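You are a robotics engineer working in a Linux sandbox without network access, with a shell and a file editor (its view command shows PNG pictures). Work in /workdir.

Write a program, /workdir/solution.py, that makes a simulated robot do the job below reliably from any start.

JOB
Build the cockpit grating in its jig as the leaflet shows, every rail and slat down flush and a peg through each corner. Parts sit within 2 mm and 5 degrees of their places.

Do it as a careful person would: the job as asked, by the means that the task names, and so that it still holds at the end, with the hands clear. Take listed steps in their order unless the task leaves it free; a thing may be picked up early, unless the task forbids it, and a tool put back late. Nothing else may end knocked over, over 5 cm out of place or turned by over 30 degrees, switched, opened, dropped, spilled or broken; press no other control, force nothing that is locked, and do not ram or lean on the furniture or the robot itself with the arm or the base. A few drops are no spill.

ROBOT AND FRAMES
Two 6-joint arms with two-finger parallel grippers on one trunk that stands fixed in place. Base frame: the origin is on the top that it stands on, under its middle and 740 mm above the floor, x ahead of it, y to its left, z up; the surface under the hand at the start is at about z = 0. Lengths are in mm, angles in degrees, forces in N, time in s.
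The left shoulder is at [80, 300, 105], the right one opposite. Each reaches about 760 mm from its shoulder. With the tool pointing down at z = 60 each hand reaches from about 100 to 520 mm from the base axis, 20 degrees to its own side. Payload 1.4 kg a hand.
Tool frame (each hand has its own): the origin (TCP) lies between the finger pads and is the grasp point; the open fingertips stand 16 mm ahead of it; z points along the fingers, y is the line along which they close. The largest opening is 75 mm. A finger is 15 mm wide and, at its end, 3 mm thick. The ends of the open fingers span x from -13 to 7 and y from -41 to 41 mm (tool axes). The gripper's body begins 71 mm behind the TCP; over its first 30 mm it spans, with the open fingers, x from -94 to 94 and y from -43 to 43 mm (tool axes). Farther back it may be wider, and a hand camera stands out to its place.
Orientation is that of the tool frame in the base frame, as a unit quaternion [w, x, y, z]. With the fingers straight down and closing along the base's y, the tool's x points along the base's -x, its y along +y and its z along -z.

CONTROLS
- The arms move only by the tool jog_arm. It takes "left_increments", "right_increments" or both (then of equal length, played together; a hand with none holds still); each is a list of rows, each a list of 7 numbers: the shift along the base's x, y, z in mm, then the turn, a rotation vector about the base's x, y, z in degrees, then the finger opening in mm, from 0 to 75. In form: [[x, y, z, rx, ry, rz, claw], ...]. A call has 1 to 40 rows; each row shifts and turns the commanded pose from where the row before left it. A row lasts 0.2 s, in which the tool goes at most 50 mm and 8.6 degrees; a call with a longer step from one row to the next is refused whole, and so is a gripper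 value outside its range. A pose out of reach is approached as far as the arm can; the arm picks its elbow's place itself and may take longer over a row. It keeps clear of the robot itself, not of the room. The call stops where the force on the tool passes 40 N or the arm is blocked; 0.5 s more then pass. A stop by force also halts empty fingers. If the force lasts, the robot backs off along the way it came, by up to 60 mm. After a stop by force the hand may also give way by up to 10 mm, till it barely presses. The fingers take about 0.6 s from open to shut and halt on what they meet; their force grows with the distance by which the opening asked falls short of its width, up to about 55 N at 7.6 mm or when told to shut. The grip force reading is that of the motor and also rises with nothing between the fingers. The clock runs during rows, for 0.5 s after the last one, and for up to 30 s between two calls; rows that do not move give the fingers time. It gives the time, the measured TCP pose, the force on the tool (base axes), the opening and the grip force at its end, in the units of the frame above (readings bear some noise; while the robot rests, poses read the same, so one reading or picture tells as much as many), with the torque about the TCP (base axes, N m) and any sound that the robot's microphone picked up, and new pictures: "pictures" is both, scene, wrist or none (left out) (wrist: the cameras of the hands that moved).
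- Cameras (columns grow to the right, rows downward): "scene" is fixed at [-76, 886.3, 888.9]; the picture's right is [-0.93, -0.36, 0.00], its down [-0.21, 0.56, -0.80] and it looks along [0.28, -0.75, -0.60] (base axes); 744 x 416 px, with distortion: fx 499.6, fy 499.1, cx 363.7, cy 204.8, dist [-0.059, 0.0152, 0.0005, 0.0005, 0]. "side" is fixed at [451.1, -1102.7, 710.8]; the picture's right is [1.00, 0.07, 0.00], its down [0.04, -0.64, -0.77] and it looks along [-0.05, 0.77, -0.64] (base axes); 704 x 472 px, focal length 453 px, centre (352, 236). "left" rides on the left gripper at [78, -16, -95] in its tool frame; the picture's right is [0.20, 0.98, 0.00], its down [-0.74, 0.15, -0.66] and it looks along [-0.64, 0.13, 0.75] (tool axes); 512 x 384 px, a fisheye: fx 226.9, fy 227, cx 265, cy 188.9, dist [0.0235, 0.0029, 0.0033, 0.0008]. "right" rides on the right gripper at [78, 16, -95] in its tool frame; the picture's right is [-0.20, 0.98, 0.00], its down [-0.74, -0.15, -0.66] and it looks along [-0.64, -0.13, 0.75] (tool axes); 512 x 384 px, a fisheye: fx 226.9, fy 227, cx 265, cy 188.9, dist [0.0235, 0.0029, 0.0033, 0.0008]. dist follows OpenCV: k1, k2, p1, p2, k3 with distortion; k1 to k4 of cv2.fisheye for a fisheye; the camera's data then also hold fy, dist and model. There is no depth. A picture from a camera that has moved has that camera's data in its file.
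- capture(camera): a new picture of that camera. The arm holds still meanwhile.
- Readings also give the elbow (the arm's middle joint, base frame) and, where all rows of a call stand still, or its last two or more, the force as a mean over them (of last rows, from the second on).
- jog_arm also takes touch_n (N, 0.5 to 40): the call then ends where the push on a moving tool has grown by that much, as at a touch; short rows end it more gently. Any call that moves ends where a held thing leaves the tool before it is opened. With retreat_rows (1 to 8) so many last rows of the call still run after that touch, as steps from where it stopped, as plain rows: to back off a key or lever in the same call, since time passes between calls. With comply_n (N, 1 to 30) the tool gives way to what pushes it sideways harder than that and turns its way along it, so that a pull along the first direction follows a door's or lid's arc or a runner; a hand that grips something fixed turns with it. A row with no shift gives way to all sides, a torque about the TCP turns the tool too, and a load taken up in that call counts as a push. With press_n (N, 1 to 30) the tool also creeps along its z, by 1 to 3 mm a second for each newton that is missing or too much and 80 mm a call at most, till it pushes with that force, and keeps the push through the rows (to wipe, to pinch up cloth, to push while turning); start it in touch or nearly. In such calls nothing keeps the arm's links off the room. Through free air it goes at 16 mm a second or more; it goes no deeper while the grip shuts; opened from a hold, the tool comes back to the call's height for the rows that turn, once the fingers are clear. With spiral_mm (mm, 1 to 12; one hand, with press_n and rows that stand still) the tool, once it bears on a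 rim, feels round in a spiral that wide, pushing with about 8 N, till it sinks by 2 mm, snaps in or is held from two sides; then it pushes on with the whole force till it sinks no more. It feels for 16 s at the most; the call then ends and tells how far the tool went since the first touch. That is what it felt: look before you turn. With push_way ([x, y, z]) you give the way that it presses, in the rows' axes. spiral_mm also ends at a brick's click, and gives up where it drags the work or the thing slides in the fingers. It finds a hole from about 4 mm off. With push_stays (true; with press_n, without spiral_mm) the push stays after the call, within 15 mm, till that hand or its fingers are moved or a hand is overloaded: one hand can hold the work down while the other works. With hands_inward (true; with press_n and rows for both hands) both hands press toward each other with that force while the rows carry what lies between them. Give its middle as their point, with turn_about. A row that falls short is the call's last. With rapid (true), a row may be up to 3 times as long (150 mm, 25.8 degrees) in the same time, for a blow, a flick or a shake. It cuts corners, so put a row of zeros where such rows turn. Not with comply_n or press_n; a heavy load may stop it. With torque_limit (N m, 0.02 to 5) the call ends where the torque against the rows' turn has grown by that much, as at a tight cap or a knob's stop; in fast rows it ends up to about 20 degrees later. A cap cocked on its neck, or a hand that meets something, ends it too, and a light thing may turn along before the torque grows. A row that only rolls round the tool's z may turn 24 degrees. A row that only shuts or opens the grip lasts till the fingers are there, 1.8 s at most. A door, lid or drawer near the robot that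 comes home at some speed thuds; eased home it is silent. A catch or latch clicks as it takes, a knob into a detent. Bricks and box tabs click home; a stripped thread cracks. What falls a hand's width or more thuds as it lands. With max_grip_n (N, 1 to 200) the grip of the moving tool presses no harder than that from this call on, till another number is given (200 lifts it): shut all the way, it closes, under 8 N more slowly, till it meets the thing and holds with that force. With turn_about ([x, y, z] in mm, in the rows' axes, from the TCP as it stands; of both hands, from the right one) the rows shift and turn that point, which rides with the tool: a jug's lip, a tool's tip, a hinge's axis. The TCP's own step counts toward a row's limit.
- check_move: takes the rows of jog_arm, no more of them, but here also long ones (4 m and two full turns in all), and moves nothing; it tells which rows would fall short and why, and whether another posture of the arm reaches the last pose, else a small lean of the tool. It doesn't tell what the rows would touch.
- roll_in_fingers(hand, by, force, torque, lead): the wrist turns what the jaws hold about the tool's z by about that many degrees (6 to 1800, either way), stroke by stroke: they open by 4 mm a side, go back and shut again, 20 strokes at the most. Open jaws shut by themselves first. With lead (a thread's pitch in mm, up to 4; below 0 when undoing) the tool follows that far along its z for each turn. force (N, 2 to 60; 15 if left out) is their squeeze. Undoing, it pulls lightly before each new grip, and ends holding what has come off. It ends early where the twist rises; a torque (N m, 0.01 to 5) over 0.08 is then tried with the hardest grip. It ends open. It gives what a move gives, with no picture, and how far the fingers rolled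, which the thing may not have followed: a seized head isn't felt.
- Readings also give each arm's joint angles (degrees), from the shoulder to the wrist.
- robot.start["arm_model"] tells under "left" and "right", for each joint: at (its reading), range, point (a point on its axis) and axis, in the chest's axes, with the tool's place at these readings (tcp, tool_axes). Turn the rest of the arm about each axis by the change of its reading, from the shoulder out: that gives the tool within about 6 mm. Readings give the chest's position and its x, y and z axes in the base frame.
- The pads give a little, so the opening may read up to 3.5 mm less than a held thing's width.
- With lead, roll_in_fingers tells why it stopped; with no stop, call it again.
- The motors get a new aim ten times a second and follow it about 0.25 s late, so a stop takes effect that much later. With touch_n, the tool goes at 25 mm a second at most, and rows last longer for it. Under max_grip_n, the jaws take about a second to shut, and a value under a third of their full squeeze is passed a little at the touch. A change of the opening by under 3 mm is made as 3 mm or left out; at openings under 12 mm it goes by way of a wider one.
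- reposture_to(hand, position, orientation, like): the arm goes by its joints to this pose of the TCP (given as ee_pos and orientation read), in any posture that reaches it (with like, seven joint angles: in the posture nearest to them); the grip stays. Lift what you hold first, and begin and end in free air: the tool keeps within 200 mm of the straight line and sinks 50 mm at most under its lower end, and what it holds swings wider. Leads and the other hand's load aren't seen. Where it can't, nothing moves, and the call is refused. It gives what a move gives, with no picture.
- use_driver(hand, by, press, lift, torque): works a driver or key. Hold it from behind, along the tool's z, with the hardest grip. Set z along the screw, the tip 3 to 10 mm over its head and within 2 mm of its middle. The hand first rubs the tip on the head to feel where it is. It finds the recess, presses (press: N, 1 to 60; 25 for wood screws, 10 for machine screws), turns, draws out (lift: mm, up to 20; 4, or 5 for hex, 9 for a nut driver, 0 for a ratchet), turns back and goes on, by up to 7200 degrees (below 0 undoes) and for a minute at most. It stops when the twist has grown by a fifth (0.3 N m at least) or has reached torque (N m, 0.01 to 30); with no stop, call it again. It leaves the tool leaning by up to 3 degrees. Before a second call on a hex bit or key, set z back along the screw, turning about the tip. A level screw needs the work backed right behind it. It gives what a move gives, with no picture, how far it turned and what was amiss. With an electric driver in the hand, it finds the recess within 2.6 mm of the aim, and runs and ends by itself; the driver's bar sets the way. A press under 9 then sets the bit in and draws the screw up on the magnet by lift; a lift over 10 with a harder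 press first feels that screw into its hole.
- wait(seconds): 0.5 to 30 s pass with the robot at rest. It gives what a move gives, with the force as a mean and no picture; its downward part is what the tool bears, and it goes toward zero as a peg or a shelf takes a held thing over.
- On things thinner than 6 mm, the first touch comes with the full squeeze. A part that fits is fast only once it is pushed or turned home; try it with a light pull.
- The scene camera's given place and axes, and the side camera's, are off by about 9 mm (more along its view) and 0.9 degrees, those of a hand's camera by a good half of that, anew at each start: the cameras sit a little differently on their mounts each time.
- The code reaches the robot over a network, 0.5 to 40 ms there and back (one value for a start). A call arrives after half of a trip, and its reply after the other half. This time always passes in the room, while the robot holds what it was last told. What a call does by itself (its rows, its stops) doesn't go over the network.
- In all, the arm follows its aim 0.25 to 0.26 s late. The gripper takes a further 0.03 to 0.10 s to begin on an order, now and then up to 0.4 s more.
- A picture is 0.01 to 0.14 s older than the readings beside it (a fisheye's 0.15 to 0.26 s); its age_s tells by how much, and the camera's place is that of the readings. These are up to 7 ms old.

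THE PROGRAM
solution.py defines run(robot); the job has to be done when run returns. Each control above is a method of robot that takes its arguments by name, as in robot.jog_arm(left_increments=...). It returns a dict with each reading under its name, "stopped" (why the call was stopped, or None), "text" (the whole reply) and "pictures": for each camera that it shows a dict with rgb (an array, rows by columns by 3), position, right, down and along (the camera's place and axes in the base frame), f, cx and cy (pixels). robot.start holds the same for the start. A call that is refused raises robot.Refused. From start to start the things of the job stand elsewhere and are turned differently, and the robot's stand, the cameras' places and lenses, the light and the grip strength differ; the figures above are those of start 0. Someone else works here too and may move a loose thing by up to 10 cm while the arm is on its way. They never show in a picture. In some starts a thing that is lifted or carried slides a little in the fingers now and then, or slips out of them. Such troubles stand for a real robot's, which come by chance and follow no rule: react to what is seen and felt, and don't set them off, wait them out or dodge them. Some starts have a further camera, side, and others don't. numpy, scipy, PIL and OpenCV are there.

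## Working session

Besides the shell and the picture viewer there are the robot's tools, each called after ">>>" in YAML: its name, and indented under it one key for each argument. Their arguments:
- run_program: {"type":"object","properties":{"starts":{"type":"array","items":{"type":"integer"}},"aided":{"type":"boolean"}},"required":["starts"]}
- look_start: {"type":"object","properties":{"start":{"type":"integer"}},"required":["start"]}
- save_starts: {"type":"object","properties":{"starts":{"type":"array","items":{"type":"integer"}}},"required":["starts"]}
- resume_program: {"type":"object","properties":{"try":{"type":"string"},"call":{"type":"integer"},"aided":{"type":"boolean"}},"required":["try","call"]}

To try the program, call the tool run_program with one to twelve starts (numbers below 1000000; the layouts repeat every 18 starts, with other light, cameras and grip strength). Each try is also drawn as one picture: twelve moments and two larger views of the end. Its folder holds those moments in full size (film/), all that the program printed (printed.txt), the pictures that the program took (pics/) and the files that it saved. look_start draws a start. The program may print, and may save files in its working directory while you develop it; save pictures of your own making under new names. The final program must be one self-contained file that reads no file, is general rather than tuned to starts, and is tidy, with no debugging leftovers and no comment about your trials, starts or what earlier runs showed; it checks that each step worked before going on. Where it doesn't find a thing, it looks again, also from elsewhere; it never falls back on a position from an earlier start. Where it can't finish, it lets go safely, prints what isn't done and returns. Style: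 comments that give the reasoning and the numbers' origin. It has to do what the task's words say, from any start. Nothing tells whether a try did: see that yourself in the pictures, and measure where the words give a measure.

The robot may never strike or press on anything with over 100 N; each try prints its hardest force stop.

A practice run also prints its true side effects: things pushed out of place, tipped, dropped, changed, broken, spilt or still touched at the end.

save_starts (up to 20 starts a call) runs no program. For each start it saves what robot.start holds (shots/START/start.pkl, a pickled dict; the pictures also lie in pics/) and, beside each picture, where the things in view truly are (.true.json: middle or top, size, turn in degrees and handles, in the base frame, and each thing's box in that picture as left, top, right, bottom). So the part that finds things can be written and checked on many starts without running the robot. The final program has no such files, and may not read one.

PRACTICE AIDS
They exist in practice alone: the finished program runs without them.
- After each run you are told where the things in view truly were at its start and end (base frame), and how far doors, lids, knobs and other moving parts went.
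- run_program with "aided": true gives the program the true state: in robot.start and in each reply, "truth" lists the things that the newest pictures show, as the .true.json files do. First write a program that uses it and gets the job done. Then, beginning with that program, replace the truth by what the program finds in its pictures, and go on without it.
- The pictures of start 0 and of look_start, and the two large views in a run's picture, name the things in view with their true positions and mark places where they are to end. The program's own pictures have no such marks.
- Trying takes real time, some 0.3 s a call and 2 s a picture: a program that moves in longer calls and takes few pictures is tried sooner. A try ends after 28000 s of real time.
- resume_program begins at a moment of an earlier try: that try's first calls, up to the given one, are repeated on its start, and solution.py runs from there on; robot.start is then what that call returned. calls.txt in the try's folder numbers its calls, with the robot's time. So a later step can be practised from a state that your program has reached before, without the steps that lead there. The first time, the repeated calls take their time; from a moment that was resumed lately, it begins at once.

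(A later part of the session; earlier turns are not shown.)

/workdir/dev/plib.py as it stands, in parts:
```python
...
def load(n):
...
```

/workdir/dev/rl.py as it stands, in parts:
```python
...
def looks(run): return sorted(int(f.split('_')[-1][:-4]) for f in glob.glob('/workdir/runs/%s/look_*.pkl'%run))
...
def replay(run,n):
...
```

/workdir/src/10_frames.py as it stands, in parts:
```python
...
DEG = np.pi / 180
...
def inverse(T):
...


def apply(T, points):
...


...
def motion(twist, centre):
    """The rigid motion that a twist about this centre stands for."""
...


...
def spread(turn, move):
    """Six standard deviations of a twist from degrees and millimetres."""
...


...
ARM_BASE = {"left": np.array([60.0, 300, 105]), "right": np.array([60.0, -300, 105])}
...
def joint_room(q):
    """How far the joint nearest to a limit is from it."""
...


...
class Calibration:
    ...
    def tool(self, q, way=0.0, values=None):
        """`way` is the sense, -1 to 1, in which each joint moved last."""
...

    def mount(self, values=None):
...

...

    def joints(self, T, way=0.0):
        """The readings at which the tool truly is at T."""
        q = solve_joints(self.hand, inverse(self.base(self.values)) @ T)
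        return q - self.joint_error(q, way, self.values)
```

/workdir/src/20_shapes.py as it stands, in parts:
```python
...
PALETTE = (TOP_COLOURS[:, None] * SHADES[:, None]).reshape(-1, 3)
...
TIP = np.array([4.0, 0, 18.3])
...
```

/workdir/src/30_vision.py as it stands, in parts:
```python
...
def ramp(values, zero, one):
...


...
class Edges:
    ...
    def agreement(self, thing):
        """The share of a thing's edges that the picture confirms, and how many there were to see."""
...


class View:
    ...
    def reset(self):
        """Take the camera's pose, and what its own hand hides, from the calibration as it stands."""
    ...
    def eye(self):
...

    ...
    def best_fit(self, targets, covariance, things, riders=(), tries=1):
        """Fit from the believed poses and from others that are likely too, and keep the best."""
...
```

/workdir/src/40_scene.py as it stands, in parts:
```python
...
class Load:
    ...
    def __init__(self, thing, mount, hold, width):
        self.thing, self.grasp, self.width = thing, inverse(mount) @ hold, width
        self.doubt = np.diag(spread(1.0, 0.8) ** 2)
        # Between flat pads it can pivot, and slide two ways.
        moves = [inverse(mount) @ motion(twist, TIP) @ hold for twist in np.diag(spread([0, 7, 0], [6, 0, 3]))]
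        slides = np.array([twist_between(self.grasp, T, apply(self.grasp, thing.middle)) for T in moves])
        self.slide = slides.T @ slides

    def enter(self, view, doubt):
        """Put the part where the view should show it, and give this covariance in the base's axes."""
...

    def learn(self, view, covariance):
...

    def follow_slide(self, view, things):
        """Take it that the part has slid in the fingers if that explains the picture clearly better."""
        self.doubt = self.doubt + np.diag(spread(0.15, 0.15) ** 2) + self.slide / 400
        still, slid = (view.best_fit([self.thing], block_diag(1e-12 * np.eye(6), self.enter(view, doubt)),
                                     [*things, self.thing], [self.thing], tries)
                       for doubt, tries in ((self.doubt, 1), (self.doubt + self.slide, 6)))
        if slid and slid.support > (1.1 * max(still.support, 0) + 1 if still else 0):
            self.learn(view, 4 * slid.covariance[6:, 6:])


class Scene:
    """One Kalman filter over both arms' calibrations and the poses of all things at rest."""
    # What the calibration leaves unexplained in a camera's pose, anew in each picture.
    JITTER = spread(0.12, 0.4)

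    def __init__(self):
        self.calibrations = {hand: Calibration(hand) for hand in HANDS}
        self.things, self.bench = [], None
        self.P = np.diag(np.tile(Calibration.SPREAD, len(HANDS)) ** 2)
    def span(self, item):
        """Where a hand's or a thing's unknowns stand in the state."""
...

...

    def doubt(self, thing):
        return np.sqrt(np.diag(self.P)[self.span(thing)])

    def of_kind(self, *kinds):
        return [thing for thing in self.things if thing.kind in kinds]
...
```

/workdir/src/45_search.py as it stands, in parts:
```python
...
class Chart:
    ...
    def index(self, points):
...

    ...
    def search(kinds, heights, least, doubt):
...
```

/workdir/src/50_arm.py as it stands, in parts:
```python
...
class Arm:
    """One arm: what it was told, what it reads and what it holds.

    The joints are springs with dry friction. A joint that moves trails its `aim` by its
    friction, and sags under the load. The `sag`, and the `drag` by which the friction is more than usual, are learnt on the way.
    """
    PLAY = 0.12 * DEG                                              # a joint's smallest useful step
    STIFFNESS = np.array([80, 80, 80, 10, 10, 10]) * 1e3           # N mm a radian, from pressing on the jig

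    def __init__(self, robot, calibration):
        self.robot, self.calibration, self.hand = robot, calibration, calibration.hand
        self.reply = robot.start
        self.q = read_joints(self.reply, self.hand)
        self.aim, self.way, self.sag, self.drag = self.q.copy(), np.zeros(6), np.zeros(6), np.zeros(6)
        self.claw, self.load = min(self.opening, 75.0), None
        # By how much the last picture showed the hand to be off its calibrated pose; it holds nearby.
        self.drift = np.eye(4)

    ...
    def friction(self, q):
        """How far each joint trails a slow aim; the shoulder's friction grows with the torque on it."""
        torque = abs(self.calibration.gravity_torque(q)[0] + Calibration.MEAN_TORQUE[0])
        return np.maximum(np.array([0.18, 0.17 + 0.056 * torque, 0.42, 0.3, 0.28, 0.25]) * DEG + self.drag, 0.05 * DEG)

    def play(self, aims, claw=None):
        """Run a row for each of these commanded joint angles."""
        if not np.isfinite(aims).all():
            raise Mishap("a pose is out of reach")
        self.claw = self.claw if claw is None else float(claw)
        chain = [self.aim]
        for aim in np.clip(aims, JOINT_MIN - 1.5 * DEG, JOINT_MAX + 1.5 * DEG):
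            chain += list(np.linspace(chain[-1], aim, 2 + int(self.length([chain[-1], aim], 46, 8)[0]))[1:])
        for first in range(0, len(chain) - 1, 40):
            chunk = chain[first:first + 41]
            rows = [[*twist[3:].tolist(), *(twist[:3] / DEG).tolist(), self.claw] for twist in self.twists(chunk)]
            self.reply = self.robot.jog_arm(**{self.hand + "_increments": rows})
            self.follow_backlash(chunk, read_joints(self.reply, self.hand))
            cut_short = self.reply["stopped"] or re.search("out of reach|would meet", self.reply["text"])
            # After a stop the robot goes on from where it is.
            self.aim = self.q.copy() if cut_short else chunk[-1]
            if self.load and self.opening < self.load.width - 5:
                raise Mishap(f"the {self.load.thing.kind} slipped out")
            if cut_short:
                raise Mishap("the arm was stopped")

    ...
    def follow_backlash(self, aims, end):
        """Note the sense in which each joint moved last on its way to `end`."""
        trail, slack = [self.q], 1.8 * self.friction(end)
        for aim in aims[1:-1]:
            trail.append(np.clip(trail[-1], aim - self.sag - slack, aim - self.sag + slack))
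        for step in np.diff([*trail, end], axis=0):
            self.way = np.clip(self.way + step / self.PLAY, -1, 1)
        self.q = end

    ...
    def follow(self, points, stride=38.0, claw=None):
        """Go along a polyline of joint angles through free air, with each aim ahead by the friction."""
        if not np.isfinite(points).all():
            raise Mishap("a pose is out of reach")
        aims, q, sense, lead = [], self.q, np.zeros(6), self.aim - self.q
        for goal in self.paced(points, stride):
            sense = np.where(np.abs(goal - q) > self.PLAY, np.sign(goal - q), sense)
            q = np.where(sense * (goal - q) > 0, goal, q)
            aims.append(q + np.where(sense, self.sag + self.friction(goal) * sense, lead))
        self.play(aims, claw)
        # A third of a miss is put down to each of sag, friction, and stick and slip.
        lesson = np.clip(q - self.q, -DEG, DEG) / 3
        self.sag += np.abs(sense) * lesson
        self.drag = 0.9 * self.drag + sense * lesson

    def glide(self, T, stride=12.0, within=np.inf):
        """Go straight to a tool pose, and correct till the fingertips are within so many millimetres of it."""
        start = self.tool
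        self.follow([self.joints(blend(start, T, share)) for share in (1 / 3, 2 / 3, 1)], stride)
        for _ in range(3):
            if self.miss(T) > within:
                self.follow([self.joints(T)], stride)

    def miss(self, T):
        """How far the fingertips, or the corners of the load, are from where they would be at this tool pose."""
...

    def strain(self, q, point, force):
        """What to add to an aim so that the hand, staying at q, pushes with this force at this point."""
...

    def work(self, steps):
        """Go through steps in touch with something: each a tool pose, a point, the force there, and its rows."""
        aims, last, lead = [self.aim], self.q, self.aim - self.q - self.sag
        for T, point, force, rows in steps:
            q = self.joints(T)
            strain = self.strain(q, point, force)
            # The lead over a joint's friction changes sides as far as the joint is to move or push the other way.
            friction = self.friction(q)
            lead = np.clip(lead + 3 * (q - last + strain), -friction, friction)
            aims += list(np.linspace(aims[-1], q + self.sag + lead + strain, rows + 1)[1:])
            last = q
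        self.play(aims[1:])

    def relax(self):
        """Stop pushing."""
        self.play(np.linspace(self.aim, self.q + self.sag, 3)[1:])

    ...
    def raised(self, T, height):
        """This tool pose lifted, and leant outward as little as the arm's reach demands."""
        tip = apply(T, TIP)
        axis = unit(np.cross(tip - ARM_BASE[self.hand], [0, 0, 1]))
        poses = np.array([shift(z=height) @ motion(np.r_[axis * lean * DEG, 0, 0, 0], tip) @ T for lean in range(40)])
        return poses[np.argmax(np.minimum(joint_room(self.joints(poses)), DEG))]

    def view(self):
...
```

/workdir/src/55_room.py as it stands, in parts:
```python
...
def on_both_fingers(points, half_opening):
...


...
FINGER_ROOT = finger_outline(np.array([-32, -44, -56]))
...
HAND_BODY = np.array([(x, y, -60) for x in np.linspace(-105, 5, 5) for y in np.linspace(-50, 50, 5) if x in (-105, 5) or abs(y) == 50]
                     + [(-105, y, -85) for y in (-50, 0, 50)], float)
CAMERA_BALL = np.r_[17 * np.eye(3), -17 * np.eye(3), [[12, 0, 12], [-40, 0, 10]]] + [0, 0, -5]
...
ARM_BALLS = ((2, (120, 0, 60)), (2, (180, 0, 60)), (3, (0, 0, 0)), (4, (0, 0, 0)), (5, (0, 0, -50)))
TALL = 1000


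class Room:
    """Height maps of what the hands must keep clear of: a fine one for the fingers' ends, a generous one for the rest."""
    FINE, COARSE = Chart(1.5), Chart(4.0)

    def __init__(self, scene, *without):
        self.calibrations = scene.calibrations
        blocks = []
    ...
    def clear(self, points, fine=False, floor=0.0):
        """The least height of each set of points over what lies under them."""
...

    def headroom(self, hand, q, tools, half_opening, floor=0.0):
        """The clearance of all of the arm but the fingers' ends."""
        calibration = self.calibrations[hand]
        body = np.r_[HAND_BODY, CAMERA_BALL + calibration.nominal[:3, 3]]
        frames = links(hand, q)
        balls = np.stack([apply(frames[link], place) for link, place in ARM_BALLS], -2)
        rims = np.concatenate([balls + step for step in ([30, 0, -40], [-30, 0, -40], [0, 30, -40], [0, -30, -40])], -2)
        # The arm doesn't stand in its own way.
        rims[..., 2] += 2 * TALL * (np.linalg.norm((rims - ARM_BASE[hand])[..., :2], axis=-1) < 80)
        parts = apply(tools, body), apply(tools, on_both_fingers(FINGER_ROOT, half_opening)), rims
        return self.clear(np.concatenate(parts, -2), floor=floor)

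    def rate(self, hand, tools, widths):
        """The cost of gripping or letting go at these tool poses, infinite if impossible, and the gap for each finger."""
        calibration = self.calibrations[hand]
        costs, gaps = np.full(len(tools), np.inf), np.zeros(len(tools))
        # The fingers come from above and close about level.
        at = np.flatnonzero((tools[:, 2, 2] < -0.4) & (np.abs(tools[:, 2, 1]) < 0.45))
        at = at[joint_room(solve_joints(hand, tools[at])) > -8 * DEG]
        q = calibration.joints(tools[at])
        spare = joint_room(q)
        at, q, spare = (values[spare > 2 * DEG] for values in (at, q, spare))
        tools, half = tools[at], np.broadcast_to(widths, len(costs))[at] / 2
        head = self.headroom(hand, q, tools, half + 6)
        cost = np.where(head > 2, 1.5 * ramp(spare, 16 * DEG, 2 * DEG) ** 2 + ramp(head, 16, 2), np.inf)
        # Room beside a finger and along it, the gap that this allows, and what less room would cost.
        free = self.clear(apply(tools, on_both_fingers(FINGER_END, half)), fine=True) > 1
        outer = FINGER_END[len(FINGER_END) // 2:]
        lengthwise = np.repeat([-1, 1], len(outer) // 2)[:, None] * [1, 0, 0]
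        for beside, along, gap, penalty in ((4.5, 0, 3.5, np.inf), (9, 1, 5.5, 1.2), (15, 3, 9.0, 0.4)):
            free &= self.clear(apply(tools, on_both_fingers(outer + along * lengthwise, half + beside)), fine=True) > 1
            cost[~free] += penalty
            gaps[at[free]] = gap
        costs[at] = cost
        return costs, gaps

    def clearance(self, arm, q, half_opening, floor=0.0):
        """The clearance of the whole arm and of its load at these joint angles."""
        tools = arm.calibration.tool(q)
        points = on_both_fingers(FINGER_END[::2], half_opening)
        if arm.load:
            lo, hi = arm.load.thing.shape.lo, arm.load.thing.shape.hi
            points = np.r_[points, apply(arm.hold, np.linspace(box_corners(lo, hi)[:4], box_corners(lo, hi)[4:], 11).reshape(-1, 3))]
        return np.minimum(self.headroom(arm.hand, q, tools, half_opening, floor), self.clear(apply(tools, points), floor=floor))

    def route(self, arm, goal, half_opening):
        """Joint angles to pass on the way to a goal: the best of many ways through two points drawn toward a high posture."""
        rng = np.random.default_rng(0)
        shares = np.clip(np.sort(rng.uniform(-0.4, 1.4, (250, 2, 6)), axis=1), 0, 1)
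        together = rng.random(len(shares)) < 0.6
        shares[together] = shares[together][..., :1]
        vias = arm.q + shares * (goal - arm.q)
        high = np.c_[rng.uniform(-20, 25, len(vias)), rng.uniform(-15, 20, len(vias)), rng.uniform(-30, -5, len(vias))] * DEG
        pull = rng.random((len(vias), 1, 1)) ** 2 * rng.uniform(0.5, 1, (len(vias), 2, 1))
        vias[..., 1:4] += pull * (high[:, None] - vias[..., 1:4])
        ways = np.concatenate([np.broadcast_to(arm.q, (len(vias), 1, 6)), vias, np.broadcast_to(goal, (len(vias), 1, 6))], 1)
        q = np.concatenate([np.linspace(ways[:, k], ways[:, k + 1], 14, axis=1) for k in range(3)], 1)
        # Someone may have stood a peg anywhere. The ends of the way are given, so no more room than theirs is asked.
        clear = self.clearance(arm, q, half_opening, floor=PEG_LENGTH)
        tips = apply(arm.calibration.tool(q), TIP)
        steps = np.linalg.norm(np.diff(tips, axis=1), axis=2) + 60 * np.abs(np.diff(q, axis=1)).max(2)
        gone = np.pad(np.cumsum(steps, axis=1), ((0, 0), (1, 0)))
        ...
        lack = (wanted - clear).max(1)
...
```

```bash
cd /workdir && cat dev/trace.py dev/z.py dev/rl.py dev/top.py dev/s.py dev/build.py
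```

```text
# ---- development tracer (not part of the solution)
import pickle,time,os,traceback,resource
np.set_printoptions(precision=1,suppress=True,linewidth=220)
def P(*a):
    with open('out.txt','a') as f: print(*a,file=f)
def show(T): return '[%.1f %.1f %.1f|%.1f %.1f %.1f]'%(*T[:3,3],*(rot_vector(T[:3,:3])/DEG))
def nm(t): return ''.join(w[0] for w in t.kind.split())+'(%d,%d)'%tuple(t.centre[:2])
class Counter:
    def __init__(s,robot,n=0): s.r=robot;s.n=n;s.start=robot.start;s.Refused=robot.Refused;s.truth=robot.start.get('truth');s.t=robot.start.get('time_s',0);s.worst=0
    def __getattr__(s,k):
        f=getattr(s.r,k)
        def g(**kw):
            o=f(**kw);s.n+=1;s.t=o.get('time_s',s.t)
            if o.get('truth'): s.truth=o['truth']
            if o.get('stopped') or re.search('reach|meet|thud|heard|sound|left the',o.get('text','')): P('   !!',s.n,o.get('stopped'),'|',re.findall(r'[^\n]*(?:reach|meet|thud|heard|sound|left the)[^\n]*',o['text'])[:2])
            return o
        return g
def overlay(view,s=1.5):
    m=view.edges;im=cv2.resize(view.rgb[:,:,::-1],None,fx=s,fy=s,interpolation=cv2.INTER_CUBIC)
    if m is not None:
        for (u,v),w,e in zip(m.uv,m.weight,m.telling):
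            cv2.circle(im,(int((u+.5)*s*8-4),int((v+.5)*s*8-4)),6,(0,255,0) if w>.3 else (0,0,255) if e else (255,0,0),-1,cv2.LINE_AA,3)
    return im
def freeze(j):
    th=lambda t:(t.kind,t.T,t.seat)
    return dict(n=j.robot.n,P=j.scene.P,cal={h:c.values for h,c in j.scene.calibrations.items()},things=[th(t) for t in j.scene.things],bench=j.scene.bench,
        arms={h:{**{k:v for k,v in vars(a).items() if k not in('robot','calibration','load','reply')},'reply':{k:v for k,v in a.reply.items() if k!='pictures'}} for h,a in j.arms.items()},
        load=j.active and j.active.load and {**vars(j.active.load),'thing':th(j.active.load.thing)},trip=j.trip and tuple(j.trip)[1:],active=j.active and j.active.hand,
        job={k:v for k,v in vars(j).items() if k not in('robot','scene','arms','planner','trip','active')},failures=j.planner.failures)
def thaw(j,d):
    def th(k,T,seat): t=Thing(k,T);t.seat=seat;return t
    j.robot.n=d['n'];j.scene.P=d['P'];j.scene.bench=d['bench'];j.scene.things=[th(*t) for t in d['things']];vars(j).update(d['job']);j.planner.failures=d['failures']
    for h in HANDS: j.scene.calibrations[h].values=d['cal'][h];vars(j.arms[h]).update(d['arms'][h])
    j.active=d['active'] and j.arms[d['active']]
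    if d['load']: l=j.active.load=Load.__new__(Load);vars(l).update(d['load']);l.thing=th(*l.thing)
    j.trip=d['trip'] and Trip(d['load'] and l.thing,*d['trip'])
def wrap(cls,name,before=None,after=None):
    f=getattr(cls,name)
    def g(s,*a,**k):
        if before: before(s,*a,**k)
        o=f(s,*a,**k)
        if after: after(s,o,*a,**k)
        return o
    setattr(cls,name,g)
def at(j): return '#%d t%d'%(j.robot.n,j.robot.t)
def saw(j,v,arm,slack=1):
    d=twist_between(np.eye(4),arm.drift,v.eye);e=v.edges
    low=[nm(t)+'%.2f/%d'%e.agreement(t) for t in e.things if e.agreement(t)[1]>10 and e.agreement(t)[0]<.55] if e else 'NO EDGES'
    P('    look',j.robot.n,'drift %.2f %.1f'%(np.linalg.norm(d[:3])/DEG,np.linalg.norm(d[3:])),('hold '+show(arm.hold@j.trip.grip)+' %.2f/%d'%e.agreement(arm.load.thing)) if arm.load and e else '',low or '')
    if arm.load and getattr(j,'_place',None) is not None and slack==1 and (inverse(j._place)@arm.load.thing.T)[2,3]<45: P('      at',show(inverse(j._place)@arm.load.thing.T))
    if slack>1 and arm.load: P('      END',show(inverse(j._place)@arm.load.thing.T),'F',arm.reply[arm.hand+'_contact_force'])
    cv2.imwrite('o%04d.jpg'%j.robot.n,overlay(v),[cv2.IMWRITE_JPEG_QUALITY,80])
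def looking(j,arm,slack=1):
    d=freeze(j);d['P']=d['P'].astype(np.float32);d['trip']=d['trip'] and (*d['trip'][:4],None,None,None);d['job']={};d['hand']=arm.hand;d['slack']=slack;d['truth']=j.robot.truth
    pickle.dump(d,open('look_%d.pkl'%(j.robot.n+1),'wb'))
wrap(Job,'look',looking,saw)
_rs=Job.run_steps
def run_steps(arm,place,steps):
    _rs(arm,place,steps);P('    ran',len(steps),show(inverse(place)@arm.tool@arm.hold))
Job.run_steps=staticmethod(run_steps)
def fetching(j,t):
    j._place=None;G=t.grip;T=t.thing.T@t.turn@G
    P(at(j),'FETCH',nm(t.thing),t.hand,'tip',apply(G,TIP),'tilt %.0f'%(np.arccos(-T[2,2])/DEG),'askew %.0f'%(np.arcsin(T[2,1])/DEG),'spots',len(t.places)-len(t.seats),'q',(j.arms[t.hand].calibration.joints(T)/DEG).round())
wrap(Job,'fetch',fetching)
wrap(Job,'set_down',lambda j,a,p,g:P(at(j),'SETDOWN',show(p),g))
wrap(Job,'put_in',lambda j,a,p,g,n:P(at(j),'PUTIN',a.load.thing.kind,n,'gap',g,'q',(a.joints(p@inverse(a.hold))/DEG).round()))
def working(j,a,p,m): j._place=p;P('  ',at(j),'WORK',m)
wrap(Job,'work_in',working)
def accepted(j,t,n):
    c=min([k for k in j.robot.truth if k['name']==t.kind],key=lambda k:np.linalg.norm(k['centre']-t.centre),default=None) if j.robot.truth else None
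    P('  ',at(j),'ACCEPT?',nm(t),np.array(j.misfit(t,n)),('truth',c['centre'],c['tilt'],c['foot_top_z']) if c else '')
wrap(Job,'accept',accepted)
wrap(Job,'swing',lambda j,p:P(at(j),'SWING',nm(p.thing),round(heading(p.thing.T)/DEG),p.hand,'to',show(p.end),'tilt',(np.arccos(-(p.thing.T@p.tools)[:,2,2])/DEG).round()))
wrap(Job,'lose',lambda j,t:P('  ',at(j),'LOST',nm(t)))
wrap(Job,'inspect',lambda j,p:P(at(j),'INSPECT',p),lambda j,o,p:P('    absent',{k:j.scene.absent(k) for k in KIT if j.scene.absent(k)},'last',[nm(t)+show(t.T) for t in j.scene.things[-1:]]))
for _n in('first_survey','survey'): wrap(Job,_n,after=lambda j,o:P(at(j),'SURVEYED absent',{k:j.scene.absent(k) for k in KIT if j.scene.absent(k)},'leads',np.round(j.leads).tolist(),'fingers',list(j.finger_pictures)))
wrap(Job,'recover',lambda j:P('  ',at(j),'MISHAP',traceback.format_exc().strip().split('\n')[-1][-150:]))
def glided(a,o,T,stride=0,within=np.inf):
    if within<2: P('    glide miss %.1f'%a.miss(T),end_note(a,T))
def end_note(a,T): return show(inverse(T)@a.tool) if a.miss(T)>2 else ''
wrap(Arm,'glide',after=glided)
wrap(Arm,'grip',after=lambda a,o,c:c==0 and a.opening>3 and P('    gripped',a.opening))
MOVES=[]
_fo=Arm.follow
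def follow(a,points,stride=38.0,claw=None):
    m=dict(n=a.robot.n,hand=a.hand,q0=a.q.copy(),aim0=a.aim.copy(),sag=a.sag.copy(),drag=a.drag.copy(),goal=np.array(points[-1]),stride=stride,load=a.load and a.load.thing.kind)
    _fo(a,points,stride,claw);m.update(q=a.q.copy(),aim=a.aim.copy(),sense=np.sign((a.drag-.9*m['drag'])*(a.sag-m['sag'])));MOVES.append(m)
Arm.follow=follow
def stepping(j):
    pickle.dump(MOVES,open('moves.pkl','wb'))
    pickle.dump(freeze(j),open('state_%d.pkl'%j.robot.n,'wb'))
    SEEN[j.robot.n]=SEEN.get(j.robot.n,0)+1
    if STOP(j) or SEEN[j.robot.n]>4 or j.robot.t>1500: raise KeyboardInterrupt
STOP=lambda j:False
SEEN={}
RESUME=None
wrap(Job,'step',stepping)
def run(robot):
    if RESUME: 
        d=pickle.load(open('/workdir/runs/'+RESUME,'rb'));robot.start={**pickle.load(open('/workdir/shots/0/start.pkl','rb'))}
    j=Job(Counter(robot))
    if RESUME: thaw(j,d)
    if 'MOCK' in globals(): MOCK.job=j
    try: MAIN(j)
    except KeyboardInterrupt: print('stopped by tracer')
    except Exception: P(traceback.format_exc());raise
    P(at(j),'END cpu %d mem %d'%(time.process_time(),resource.getrusage(resource.RUSAGE_SELF).ru_maxrss/1024),'open',{k:j.planner.open_seats(k) for k in SEATS if j.planner.open_seats(k)})
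MAIN=lambda j:j.run()
SEATS[PEG]=SEATS.pop(PEG)
_fs=Load.follow_slide
def _nofs(s,view,things):
    if s.thing.kind!=PEG: _fs(s,view,things)
Load.follow_slide=_nofs
"""replay of logged looks"""
exec(open('/workdir/dev/lib.py').read())
import types,os
_t=open('/workdir/dev/trace.py').read()
exec(_t[_t.index('def show'):_t.index('class Counter')]);exec(_t[_t.index('def thaw'):_t.index('def wrap')])
START=pickle.load(open('/workdir/shots/0/start.pkl','rb'))
def job(path):
    d=pickle.load(open(path,'rb'));d['P']=d['P'].astype(float)
    j=Job(types.SimpleNamespace(start=START));thaw(j,d);return j,d
def looks(run): return sorted(int(f.split('_')[-1][:-4]) for f in glob.glob('/workdir/runs/%s/look_*.pkl'%run))
def picture(run,n,hand):
    caps=[int(l.split()[0]) for l in open('/workdir/runs/%s/calls.txt'%run) if 'capture' in l]
    fs=sorted([f[:-5] for f in glob.glob('/workdir/runs/%s/pics/*.json'%run) if '/000_' not in f],key=lambda f:int(f.split('/')[-1].split('_')[0]))
    assert len(fs)==len(caps),(len(fs),len(caps));f=fs[caps.index(n)];assert hand in f
    p=json.load(open(f+'.json'));p['rgb']=cv2.imread(f+'.png')[:,:,::-1].copy();return p
def replay(run,n):
    j,d=job('/workdir/runs/%s/look_%d.pkl'%(run,n));a=j.arms[d['hand']]
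    return j,d,a,View(picture(run,n,a.hand),a.calibration,a.q,a.way,a.opening)
def to_true(j,truth):
    """rigid map from my frame to the true one"""
    A,B=[],[]
    for t in j.scene.of_kind(*SEATS):
        k=min([k for k in truth if k['name']==t.kind],key=lambda k:np.linalg.norm(k['centre']-t.centre),default=None)
        if k and np.linalg.norm((k['centre']-t.centre))<17: A.append(t.centre[:2]);B.append(k['centre'][:2])
    if len(A)<3: return None
    A,B=np.array(A),np.array(B);a,b=A-A.mean(0),B-B.mean(0)
    th=np.arctan2((a[:,0]*b[:,1]-a[:,1]*b[:,0]).sum(),(a*b).sum());R=rot_z(th)
    return pose(R,np.r_[B.mean(0),0]-R@np.r_[A.mean(0),0])
exec(open('/workdir/dev/rl.py').read())
def top(j,extra=(),s=.62):
    im=np.full((int(1000*s),int(1500*s),3),255,np.uint8);px=lambda P:np.c_[(550-P[:,1])*s,(900-P[:,0])*s].round().astype(np.int32)
    cv2.polylines(im,[px(j.scene.bench)],True,(200,150,100))
    for h,b in ARM_BASE.items():
        for r in (62,560,700): cv2.circle(im,tuple(px(b[None])[0].tolist()),int(r*s),(200,200,200))
    for t in j.scene.things:
        c={JIG:(150,200,220),LEAFLET:(0,0,0),RACK:(0,160,0),PEG:(0,0,255)}.get(t.kind,(30,80,150))
        cv2.polylines(im,[cv2.convexHull(px(t.corners))],True,c,1+(t.kind==PEG),cv2.LINE_AA)
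    for P in extra: cv2.polylines(im,[px(P)],False,(255,0,255),1,cv2.LINE_AA)
    return im
def last(run,before=9999): return 'runs/%s/state_%d.pkl'%(run,max(n for n in (int(f.split('_')[-1][:-4]) for f in glob.glob('runs/%s/state_*.pkl'%run)) if n<=before))
if __name__=='__main__':
    ims=[top(job(last(*[int(x) if x.isdigit() else x for x in a.split(':')]))[0]) for a in sys.argv[1:]]
    while len(ims)%2: ims.append(ims[0]*0)
    cv2.imwrite('/tmp/a.png',np.vstack([np.hstack(ims[k:k+2]) for k in range(0,len(ims),2)]))
"""one line per start: a letter code per event, plus the notable lines"""
import sys,glob,re
for d in sorted(glob.glob('/workdir/runs/%s_start%s'%(sys.argv[1],sys.argv[2] if len(sys.argv)>2 else '*'))):
    out=[]
    for l in open(d+'/out.txt'):
        n=(re.search(r'#(\d+)',l) or [0,''])[1]
        if 'FETCH' in l: m=re.search(r'FETCH (\S+) (\w).*askew (\S+)',l);out.append(' %s:%s%s%s'%(n,m[1],m[2],'~' if abs(float(m[3]))>5 else ''))
        elif 'WORK' in l: out.append('W')
        elif 'ran 6' in l: out.append('p')
        elif 'SETDOWN' in l: out.append('D')
        elif 'ACCEPT' in l: out.append('+')
        elif 'SWING' in l: out.append(' %s:SWING'%n)
        elif 'LOST' in l: out.append('[%s lost %s]'%(n,l.split()[-1]))
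        elif 'INSPECT' in l: out.append('I')
        elif 'SURVEYED' in l: out.append(' S%s%s'%(n,re.search(r'absent (\{.*?\})',l)[1].replace('{}','')))
        elif 'MISHAP' in l: out.append('[%s !%s]'%(n,l.split('Mishap: ')[-1].strip()[-28:]))
        elif '!!' in l: out.append('[!!%s]'%l.strip()[3:70])
        elif 'END cpu' in l: out.append(' '+l.strip()[:120])
        elif 'Error' in l: out.append(l)
    s=''.join(out);s=re.sub(r'(\[\d+ ![^\]]*\])\1+',r'\1*',s)
    print(d.split('/')[-1],s[:1800],'\n')
import sys,glob
def source(): return '\n\n'.join(open(f).read().rstrip()+'\n' for f in sorted(glob.glob('/workdir/src/*.py')))
if __name__=='__main__':
    s=source()
    for f in sys.argv[1:]: s+='\n\n'+open(f).read()
    open('/workdir/solution.py','w').write(s);compile(s,'solution.py','exec')
```

```bash
cd /workdir && grep -h "ACCEPT" runs/027_*/out.txt | sed 's/ *#[0-9]* t[0-9]* ACCEPT? //; s/truth//' | awk '{print substr($0,1,90)}' | sed "s/[(][0-9,-]*[)]//" | sort | awk '{printf "%s;  ", $0} NR%2==0{print ""}' | tr -s ' ' | cut -c1-200; grep -l "slipped\|left the" runs/*/out.txt runs/*/printed.txt 2>/dev/null
```

```text
cp [ 0.3 -0.6] ('', [263.0, 119.0, 29.0], 0, [12.0, 46.0]); cp [ 0.5 -0.2] ('', [526.0, -100.0, 29.0], 0, [12.0, 46.0]); 
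cp [ 1. -0.5] ('', [526.0, -281.0, 29.0], 0, [12.0, 46.0]); cp [0.4 0.5] ('', [526.0, 300.0, 29.0], 0, [12.0, 46.0]); 
cp [0.5 0.5] ('', [263.0, -281.0, 29.0], 0, [12.0, 46.0]); cp [0.6 0.5] ('', [264.0, -101.0, 29.0], 0, [12.0, 46.0]); 
cs [ 0.3 -0. ] ('', [261.0, -141.0, 22.0], 0, [12.0, 32.0]); cs [ 0.3 -0.5] ('', [303.0, -139.0, 22.0], 0, [12.0, 32.0]); 
cs [ 0.4 -0.4] ('', [437.0, 211.0, 22.0], 0, [12.0, 32.0]); cs [ 0.5 -1.2] ('', [312.0, -191.0, 22.0], 0, [12.0, 32.0]); 
cs [ 0.6 -0.1] ('', [478.0, -189.0, 22.0], 0, [12.0, 32.0]); cs [ 0.6 -0.2] ('', [437.0, -291.0, 22.0], 0, [12.0, 32.0]); 
cs [ 0.6 -0.5] ('', [352.0, 210.0, 22.0], 0, [12.0, 32.0]); cs [ 0.6 -1. ] ('', [345.0, -141.0, 22.0], 0, [12.0, 32.0]); 
cs [ 0.7 -0.4] ('', [395.0, -189.0, 22.0], 0, [12.0, 32.0]); cs [ 0.8 -0.1] ('', [436.0, -189.0, 22.0], 0, [12.0, 32.0]); 
cs [ 1.1 -0.1] ('', [395.0, -189.0, 22.0], 0, [12.0, 32.0]); cs [ 1.1 -1. ] ('', [478.0, -190.0, 22.0], 0, [12.0, 32.0]); 
cs [0.5 0.9] ('', [395.0, 211.0, 22.0], 0, [12.0, 32.0]); cs [0.7 0. ] ('', [436.0, -191.0, 22.0], 0, [12.0, 32.0]); 
cs [0.7 0.1] ('', [311.0, 209.0, 22.0], 0, [12.0, 32.0]); cs [0.7 0.1] ('', [353.0, -191.0, 22.0], 0, [12.0, 32.0]); 
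cs [0.7 0.3] ('', [429.0, -141.0, 22.0], 0, [12.0, 32.0]); cs [0.8 0.1] ('', [394.0, -290.0, 22.0], 0, [12.0, 32.0]); 
cs [0.9 0. ] ('', [353.0, -191.0, 22.0], 0, [12.0, 32.0]); cs [0.9 0.2] ('', [478.0, -289.0, 22.0], 0, [12.0, 32.0]); 
cs [1.1 0. ] ('', [479.0, 211.0, 22.0], 0, [12.0, 32.0]); cs [1.3 0.8] ('', [352.0, -291.0, 22.0], 0, [12.0, 32.0]); 
lb [ 0.7 -0.1] ('', [346.0, -97.0, 22.0], 0, [12.0, 32.0]); lb [ 0.7 -0.4] ('', [394.0, 209.0, 22.0], 0, [12.0, 32.0]); 
lb [ 0.9 -0.3] ('', [394.0, 167.0, 22.0], 0, [12.0, 32.0]); lb [ 0.9 -0.3] ('', [394.0, 251.0, 22.0], 0, [12.0, 32.0]); 
lb [ 1. -0.2] ('', [394.0, -147.0, 22.0], 0, [12.0, 32.0]); lb [ 1. -0.7] ('', [394.0, -248.0, 22.0], 0, [12.0, 32.0]); 
lb [ 1.2 -0.1] ('', [345.0, -183.0, 22.0], 0, [12.0, 32.0]); lb [ 1.3 -0.2] ('', [344.0, -139.0, 22.0], 0, [12.0, 32.0]); 
lb [ 1.5 -0.6] ('', [394.0, -289.0, 22.0], 0, [12.0, 32.0]); lb [ 1.6 -0.3] ('', [394.0, -149.0, 22.0], 0, [12.0, 32.0]); 
lb [ 1.7 -0.4] ('', [394.0, -233.0, 22.0], 0, [12.0, 32.0]); lb [ 1.7 -0.7] ('', [394.0, -331.0, 22.0], 0, [12.0, 32.0]); 
lb [0.9 0.1] ('', [394.0, -191.0, 22.0], 0, [12.0, 32.0]); lb [1.3 0.3] ('', [394.0, -233.0, 22.0], 0, [12.0, 32.0]); 
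lb [1.5 0.5] ('', [395.0, -191.0, 22.0], 0, [12.0, 32.0]); lr [ 0.5 -0.2] ('', [395.0, 120.0, 22.0], 0, [12.0, 32.0]); 
lr [ 0.6 -0.1] ('', [394.0, -101.0, 22.0], 0, [12.0, 32.0]); lr [ 0.6 -0.2] ('', [394.0, -100.0, 22.0], 0, [12.0, 32.0]); 
lr [ 0.6 -0.3] ('', [394.0, -200.0, 22.0], 0, [12.0, 32.0]); lr [ 0.9 -0.1] ('', [394.0, -281.0, 22.0], 0, [12.0, 32.0]); 
lr [ 1.1 -0.2] ('', [394.0, -281.0, 22.0], 0, [12.0, 32.0]); lr [0.6 0.5] ('', [395.0, 301.0, 22.0], 0, [12.0, 32.0]); 
lr [0.7 0.3] ('', [394.0, -380.0, 22.0], 0, [12.0, 32.0]); lr [0.8 0.4] ('', [344.0, -231.0, 22.0], 0, [12.0, 32.0]); 
lr [0.9 1.3] ('', [395.0, -280.0, 22.0], 0, [12.0, 32.0]); lr [1. 0.3] ('', [344.0, -50.0, 22.0], 0, [12.0, 32.0]); 
lr [1. 0.7] ('', [394.0, -101.0, 22.0], 0, [12.0, 32.0]); sr [ 0.6 -0.1] ('', [264.0, -290.0, 22.0], 0, [12.0, 32.0]); 
sr [ 0.8 -0.6] ('', [264.0, -191.0, 22.0], 0, [12.0, 32.0]); sr [ 0.9 -0.2] ('', [264.0, -191.0, 22.0], 0, [12.0, 32.0]); 
sr [ 0.9 -0.2] ('', [526.0, -289.0, 22.0], 0, [12.0, 32.0]); sr [ 0.9 -0.7] ('', [526.0, -191.0, 22.0], 0, [12.0, 32.0]); 
sr [ 1. -0.] ('', [264.0, 210.0, 22.0], 0, [12.0, 32.0]); sr [ 1.4 -0.1] ('', [264.0, -191.0, 22.0], 0, [12.0, 32.0]); 
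sr [ 1.6 -0.1] ('', [214.0, -141.0, 22.0], 0, [12.0, 32.0]); sr [0.8 1. ] ('', [526.0, 209.0, 22.0], 0, [12.0, 32.0]); 
sr [1. 0.8] ('', [526.0, -189.0, 22.0], 0, [12.0, 32.0]); sr [1.5 1.3] ('', [476.0, -141.0, 22.0], 0, [12.0, 32.0]); 
```

```bash
cd /workdir && python - <<'E'
import re,glob
import numpy as np
rows=[]
for f in sorted(glob.glob('runs/027_*/out.txt')):
    L=open(f).read().split('\n');kind=None
    for i,l in enumerate(L):
        if 'PUTIN' in l: kind=re.search(r'PUTIN (\w+ \w+)',l)[1]
        if l.startswith('      END'):
            v=[float(x) for x in re.findall(r'-?\d+\.\d',l)[:6]]
            nxt=next((m for m in L[i+1:] if 'ACCEPT' in m or 'WORK' in m or 'MISHAP' in m or 'LOST' in m),'')
            rows.append((kind,'OK' if 'ACCEPT' in nxt else '--',v))
for k in sorted({r[0] for r in rows}):
    for s in ('OK','--'):
        V=[r[2] for r in rows if r[0]==k and r[1]==s]
        if not V: continue
        V=np.array(V)
        if s=='OK': print(k,s,len(V),'z range',V[:,2].min(),V[:,2].max(),'absmax',np.abs(V).max(0))
        else: print(k,s,' '.join('(%.0f %.0f z%.1f r%.0f p%.0f)'%tuple(v[:5]) for v in V[np.argsort(V[:,2])]))
E
```

```text
corner peg OK 6 z range -0.4 1.2 absmax [1.  1.1 1.2 0.6 0.3 0.4]
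cross slat OK 22 z range -1.9 1.5 absmax [2.9 1.6 1.9 1.  1.6 0.3]
cross slat -- (-4 1 z-0.7 r0 p-2) (-4 2 z-0.2 r1 p-2) (3 -1 z-0.2 r0 p1) (8 -1 z0.3 r0 p1) (2 1 z3.4 r-0 p-5) (-0 0 z4.2 r-2 p-1) (7 -1 z4.5 r-0 p4) (0 0 z4.6 r-1 p-3) (2 -0 z4.6 r-0 p-3) (-1 0 z4.7 r-0 p-0) (-1 1 z5.1 r0 p4) (5 -1 z6.6 r-0 p-4) (-2 -1 z8.1 r-1 p2) (-4 0 z9.5 r-2 p-2) (-2 2 z9.7 r-0 p2) (-8 -2 z9.9 r1 p7) (-3 1 z9.9 r-0 p2) (-5 -0 z10.2 r0 p0) (-4 -0 z10.3 r1 p0)
long bearer OK 15 z range -0.4 0.8 absmax [2.9 1.6 0.8 0.5 1.1 0.6]
long bearer -- (-5 2 z0.7 r0 p1) (1 -5 z4.8 r-1 p-2) (-2 4 z5.0 r0 p3) (-3 1 z5.0 r-0 p3) (0 1 z5.1 r0 p-2) (-12 -7 z5.3 r-1 p2) (0 -5 z5.4 r-1 p-2) (-3 -3 z5.5 r-1 p3) (-4 1 z5.5 r-1 p-2) (-0 -1 z5.5 r1 p-2) (-0 3 z6.1 r0 p-2) (-8 -0 z6.1 r0 p3) (-0 12 z9.9 r2 p0)
long rail OK 12 z range -0.5 0.1 absmax [1.  0.8 0.5 0.7 0.4 0.3]
short rail OK 11 z range -2.6 0.7 absmax [2.4 1.2 2.6 1.4 2.8 0.3]
```

```bash
cd /workdir && cp -r src /tmp/src_ctx7 && python - <<'E'
import re
def sub(f,a,b,n=1):
    s=open(f).read();assert s.count(a)>=1,(f,a);open(f,'w').write(s.replace(a,b) if n==0 else s.replace(a,b,n))
# ---- frames
sub('src/10_frames.py','''    def joints(self, T, way=0.0):
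        """The readings at which''','''    def spare(self, q):
        """As `joint_room`; the limits hold both for the readings and for the true angles."""
        return np.minimum(joint_room(q), joint_room(q + self.values[self.OFFSET]))

    def joints(self, T, way=0.0):
        """The readings at which''')
# ---- arm
f='src/50_arm.py'
sub(f,'''    The joints are springs with dry friction. A joint that moves trails its `aim` by its
    friction, and sags under the load. The `sag`, and the `drag` by which the friction is more than usual, are learnt on the way.
''','''    The joints are springs with dry friction. A joint that moves trails its `aim` by its
    friction, and it gives under weight; that `sag` is learnt on the way.
''')
sub(f,'''        self.aim, self.way, self.sag, self.drag = self.q.copy(), np.zeros(6), np.zeros(6), np.zeros(6)''','''        self.aim, self.way, self.sag = self.q.copy(), np.zeros(6), np.zeros(6)''')
sub(f,'''        return np.maximum(np.array([0.18, 0.17 + 0.056 * torque, 0.42, 0.3, 0.28, 0.25]) * DEG + self.drag, 0.05 * DEG)
''','''        return np.array([0.22, 0.21 + 0.05 * torque, 0.37, 0.25, 0.3, 0.22]) * DEG

    def lift(self, q):
        """What to add to an aim against the weight of the arm and of its load."""
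        if not self.load:
            return self.sag
        middle = apply(self.calibration.tool(q) @ self.hold, self.load.thing.middle)
        return self.sag + self.strain(q, middle, (0, 0, self.load.weight))
''')
sub(f,'''        trail, slack = [self.q], 1.8 * self.friction(end)
        for aim in aims[1:-1]:
            trail.append(np.clip(trail[-1], aim - self.sag - slack, aim - self.sag + slack))''','''        trail, slack = [self.q], 1.8 * self.friction(end)
        for aim in aims[1:-1] - self.lift(end):
            trail.append(np.clip(trail[-1], aim - slack, aim + slack))''')
sub(f,'''self.follow_backlash(chunk, read''','''self.follow_backlash(np.array(chunk), read''')
sub(f,'''            aims.append(q + np.where(sense, self.sag + self.friction(goal) * sense, lead))
        self.play(aims, claw)
        # A third of a miss is put down to each of sag, friction, and stick and slip.
        lesson = np.clip(q - self.q, -DEG, DEG) / 3
        self.sag += np.abs(sense) * lesson
        self.drag = 0.9 * self.drag + sense * lesson
''','''            aims.append(q + np.where(sense, self.lift(goal) + self.friction(goal) * sense, lead))
        # The joints creep on for most of a second, and a picture is a quarter of a second old.
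        self.play(aims + aims[-1:] * 2, claw)
        # Most of a miss is stick and slip, which doesn't recur.
        self.sag += 0.3 * np.abs(sense) * np.clip(q - self.q, -DEG, DEG)
''')
sub(f,'''    def glide(self, T, stride=12.0, within=np.inf):''','''    def glide(self, T, stride=12.0, within=np.inf, corrections=3):''')
sub(f,'''        for _ in range(3):
            if self.miss(T)''','''        for _ in range(corrections):
            if self.miss(T)''')
sub(f,'''self.aim - self.q - self.sag
''','''self.aim - self.q - self.lift(self.q)
''')
sub(f,'''q + self.sag + lead + strain''','''q + self.lift(q) + lead + strain''')
sub(f,'''self.q + self.sag, 3)''','''self.q + self.sag, 3)''')
sub(f,'''np.minimum(joint_room(self.joints(poses)), DEG)''','''np.minimum(self.calibration.spare(self.joints(poses)), DEG)''')
# ---- room
f='src/55_room.py'
sub(f,'''TALL = 1000

''','''TALL = 1000


def base_gap(hand, points):
    """How far each set of points keeps out of the space round an arm's base that the robot may refuse to enter."""
    x, y, z = np.moveaxis(np.abs(points - ARM_BASE[hand] * [1, 1, 0]), -1, 0)
    return np.minimum(np.hypot(x, y) - 82, np.max([x - 50, y - 138, z - 60], axis=0)).min(-1)

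''')
sub(f,'''    def headroom(self, hand, q, tools, half_opening, floor=0.0):
        """The clearance of all of the arm but the fingers' ends."""
        calibration = self.calibrations[hand]
        body = np.r_[HAND_BODY, CAMERA_BALL + calibration.nominal[:3, 3]]
''','''    def hand_points(self, hand, tools, half_opening):
        body = np.r_[HAND_BODY, CAMERA_BALL + self.calibrations[hand].nominal[:3, 3]]
        return np.concatenate([apply(tools, body), apply(tools, on_both_fingers(FINGER_ROOT, half_opening))], -2)

    def headroom(self, hand, q, tools, half_opening, floor=0.0):
        """The clearance of all of the arm but the fingers' ends."""
''')
sub(f,'''        parts = apply(tools, body), apply(tools, on_both_fingers(FINGER_ROOT, half_opening)), rims
        return self.clear(np.concatenate(parts, -2), floor=floor)''','''        return self.clear(np.concatenate([self.hand_points(hand, tools, half_opening), rims], -2), floor=floor)''')
sub(f,'''        # The fingers come from above and close about level.
        at = np.flatnonzero((tools[:, 2, 2] < -0.4) & (np.abs(tools[:, 2, 1]) < 0.45))''','''        # Leant by over 70 degrees, the hand would lie on the bench.
        at = np.flatnonzero(tools[:, 2, 2] < -0.35)''')
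sub(f,'''        spare = joint_room(q)''','''        spare = calibration.spare(q)''')
sub(f,'''+ ramp(head, 16, 2), np.inf)
''','''+ ramp(head, 16, 2), np.inf)
        cost += 4 * ramp(base_gap(hand, self.hand_points(hand, tools, half + 6)), 5, -15)
        # With the elbow nearly straight the hand ends up to 5 mm off its aim.
        cost += 1.5 * ramp(q[:, 2], -35 * DEG, -60 * DEG) ** 2
''')
sub(f,'''        return np.minimum(self.headroom(arm.hand, q, tools, half_opening, floor), self.clear(apply(tools, points), floor=floor))''','''        return np.min([self.headroom(arm.hand, q, tools, half_opening, floor), self.clear(apply(tools, points), floor=floor),
                       base_gap(arm.hand, self.hand_points(arm.hand, tools, half_opening)) + 18], axis=0)''')
sub(f,'''    def route(self, arm, goal, half_opening):''','''    def route(self, arm, goal, half_opening, rng):''')
sub(f,'''        rng = np.random.default_rng(0)
        shares''','''        shares''')
# ---- scene
f='src/40_scene.py'
sub(f,'''        self.doubt = np.diag(spread(1.0, 0.8) ** 2)
''','''        # A long rail weighs 1.3 N, by how far it pulls the arm down.
        self.weight = 6.8e-6 * np.prod(thing.shape.hi - thing.shape.lo)
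        self.doubt = np.diag(spread(1.0, 0.8) ** 2)
''')
s=open(f).read()
a=s.index('    def follow_slide');b=s.index('class Scene')
s=s[:a]+'''    def follow_slide(self, view, things):
        """Take it that the part has slid in the fingers if that explains the picture clearly better."""
        def fit(doubt, tries):
            covariance = block_diag(1e-12 * np.eye(6), self.enter(view, doubt))
            return view.best_fit([self.thing], covariance, [*things, self.thing], [self.thing], tries)

        self.doubt = self.doubt + np.diag(spread(0.1, 0.1) ** 2)
        still = fit(self.doubt, 1)
        if not still or still.agreement(self.thing)[0] < 0.85:
            slid = fit(self.doubt + self.slide, 6)
            if slid and slid.agreement(self.thing)[0] > 0.6 and slid.support > 1.25 * max(still.support if still else 0, 0) + 3:
                self.learn(view, 4 * slid.covariance[6:, 6:])


'''+s[b:]
s=s.replace('''    def doubt(self, thing):
        return np.sqrt(np.diag(self.P)[self.span(thing)])

''','')
open(f,'w').write(s)
E
cat > dev/t36.py <<'E'
"""follow_slide: statistics with and without synthetic slides"""
exec(open('/workdir/dev/rl.py').read())
rng=np.random.default_rng(1);out=[]
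for run in sys.argv[2:]:
    ns=looks(run);ref=None
    for n in ns:
        d=pickle.load(open('/workdir/runs/%s/look_%d.pkl'%(run,n),'rb'))
        if not d['load']: ref=None;age=0;continue
        age+=1
        if age==2: ref=d['load']['grasp']      # after the first look in the air
        if ref is None or rng.random()>.45: continue
        j,d,a,v=replay(run,n);l=a.load;m=a.calibration.mount()
        for slide in (0,1):
            tw=np.r_[0,rng.normal()*5*DEG,0,rng.normal()*4,0,rng.normal()*2]*slide
            l.grasp=inverse(m)@motion(tw,TIP)@m@ref;l.doubt=np.diag(spread(.4,.4)**2)
            def fit(doubt,tries):
                v.reset();v.palette=PALETTE
                e=v.best_fit([l.thing],block_diag(1e-12*np.eye(6),l.enter(v,doubt)),[*j.scene.things,l.thing],[l.thing],tries)
                err=np.linalg.norm(apply(inverse(v.T)@l.thing.T,l.thing.box)-apply(ref,l.thing.box),axis=1).max()
                return (e.support,*e.agreement(l.thing),err) if e else (0,0,0,err)
            out.append((run,n,l.thing.kind,slide,np.arccos(-a.tool[2,2])/DEG,d['slack'],*fit(l.doubt,1),*fit(l.doubt+l.slide,6)))
pickle.dump(out,open(sys.argv[1],'wb'))
E
(OMP_NUM_THREADS=1 timeout 550 python dev/t36.py /tmp/s1.pkl 027_start2 027_start5 027_start3 & OMP_NUM_THREADS=1 timeout 550 python dev/t36.py /tmp/s2.pkl 027_start4 027_start10 027_start6; wait)
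```

```text
(no output)
```

```bash
cd /workdir && cat > dev/t37.py <<'E'
import pickle,numpy as np
np.set_printoptions(precision=2,suppress=True,linewidth=200)
O=pickle.load(open('/tmp/s1.pkl','rb'))+pickle.load(open('/tmp/s2.pkl','rb'))
K=np.array([o[2] for o in O]);A=np.array([o[3:] for o in O],float)
sl,tilt,slack,s0,a0,n0,e0,s1,a1,n1,e1=A.T
for k in sorted(set(K)):
    for s in (0,1):
        m=(K==k)&(sl==s)
        if m.any(): print(k,s,m.sum(),'still agr',np.percentile(a0[m],[5,25,50,90]),'n',np.median(n0[m]),'err',np.percentile(e0[m],[50,90]),'slid agr',np.percentile(a1[m],[5,25,50]),'err',np.percentile(e1[m],[50,75,90]))
for amin in (.5,.6,.7):
  for r,c in ((1.1,1),(1.15,2),(1.25,3),(1.5,4)):
    take=(a0<.85)&(a1>amin)&(s1>r*np.maximum(s0,0)+c);e=np.where(take,e1,e0)
    print(amin,r,c,'no slide: taken %.2f err>3 %.3f'%(take[sl==0].mean(),(e[sl==0]>3).mean()),'| slide: taken %.2f err>3 %.2f (was %.2f)'%(take[sl==1].mean(),(e[sl==1]>3).mean(),(e0[sl==1]>3).mean()))
E
python dev/t37.py
```

```text
corner peg 0 10 still agr [0.   0.   0.   0.49] n 2.0 err [0.04 0.14] slid agr [0.   0.   0.04] err [ 0.39  1.31 10.95]
corner peg 1 10 still agr [0.   0.   0.   0.04] n 0.0 err [3.84 5.1 ] slid agr [0.   0.   0.04] err [ 4.3  11.1  12.85]
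cross slat 0 46 still agr [0.19 0.28 0.42 0.64] n 48.5 err [0.59 1.24] slid agr [0.21 0.4  0.5 ] err [2.64 4.09 6.58]
cross slat 1 46 still agr [0.09 0.16 0.23 0.48] n 46.0 err [ 9.82 16.77] slid agr [0.19 0.37 0.49] err [ 4.07  7.81 11.36]
long bearer 0 29 still agr [0.18 0.47 0.59 0.78] n 107.0 err [0.67 3.08] slid agr [0.41 0.58 0.61] err [ 2.02  5.21 10.7 ]
long bearer 1 29 still agr [0.06 0.27 0.36 0.53] n 106.0 err [11.67 21.34] slid agr [0.4  0.57 0.61] err [ 2.59  6.98 11.85]
long rail 0 18 still agr [0.46 0.54 0.64 0.79] n 110.5 err [0.55 1.06] slid agr [0.49 0.56 0.67] err [1.08 2.15 2.79]
long rail 1 18 still agr [0.22 0.28 0.34 0.63] n 110.0 err [ 7.32 27.59] slid agr [0.45 0.55 0.67] err [1.1  2.21 3.04]
short rail 0 12 still agr [0.43 0.53 0.56 0.67] n 94.0 err [0.49 0.7 ] slid agr [0.48 0.55 0.57] err [0.82 1.24 4.47]
short rail 1 12 still agr [0.17 0.24 0.32 0.48] n 100.0 err [ 6.88 15.52] slid agr [0.37 0.55 0.57] err [1.01 1.61 5.53]
0.5 1.1 1 no slide: taken 0.25 err>3 0.139 | slide: taken 0.59 err>3 0.57 (was 0.87)
0.5 1.15 2 no slide: taken 0.18 err>3 0.104 | slide: taken 0.58 err>3 0.57 (was 0.87)
0.5 1.25 3 no slide: taken 0.11 err>3 0.087 | slide: taken 0.57 err>3 0.57 (was 0.87)
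0.5 1.5 4 no slide: taken 0.08 err>3 0.070 | slide: taken 0.47 err>3 0.57 (was 0.87)
0.6 1.1 1 no slide: taken 0.13 err>3 0.087 | slide: taken 0.37 err>3 0.67 (was 0.87)
0.6 1.15 2 no slide: taken 0.09 err>3 0.070 | slide: taken 0.37 err>3 0.67 (was 0.87)
0.6 1.25 3 no slide: taken 0.04 err>3 0.052 | slide: taken 0.36 err>3 0.67 (was 0.87)
0.6 1.5 4 no slide: taken 0.03 err>3 0.043 | slide: taken 0.30 err>3 0.68 (was 0.87)
0.7 1.1 1 no slide: taken 0.06 err>3 0.070 | slide: taken 0.19 err>3 0.74 (was 0.87)
0.7 1.15 2 no slide: taken 0.05 err>3 0.061 | slide: taken 0.19 err>3 0.74 (was 0.87)
0.7 1.25 3 no slide: taken 0.02 err>3 0.043 | slide: taken 0.18 err>3 0.74 (was 0.87)
0.7 1.5 4 no slide: taken 0.00 err>3 0.035 | slide: taken 0.16 err>3 0.74 (was 0.87)
```

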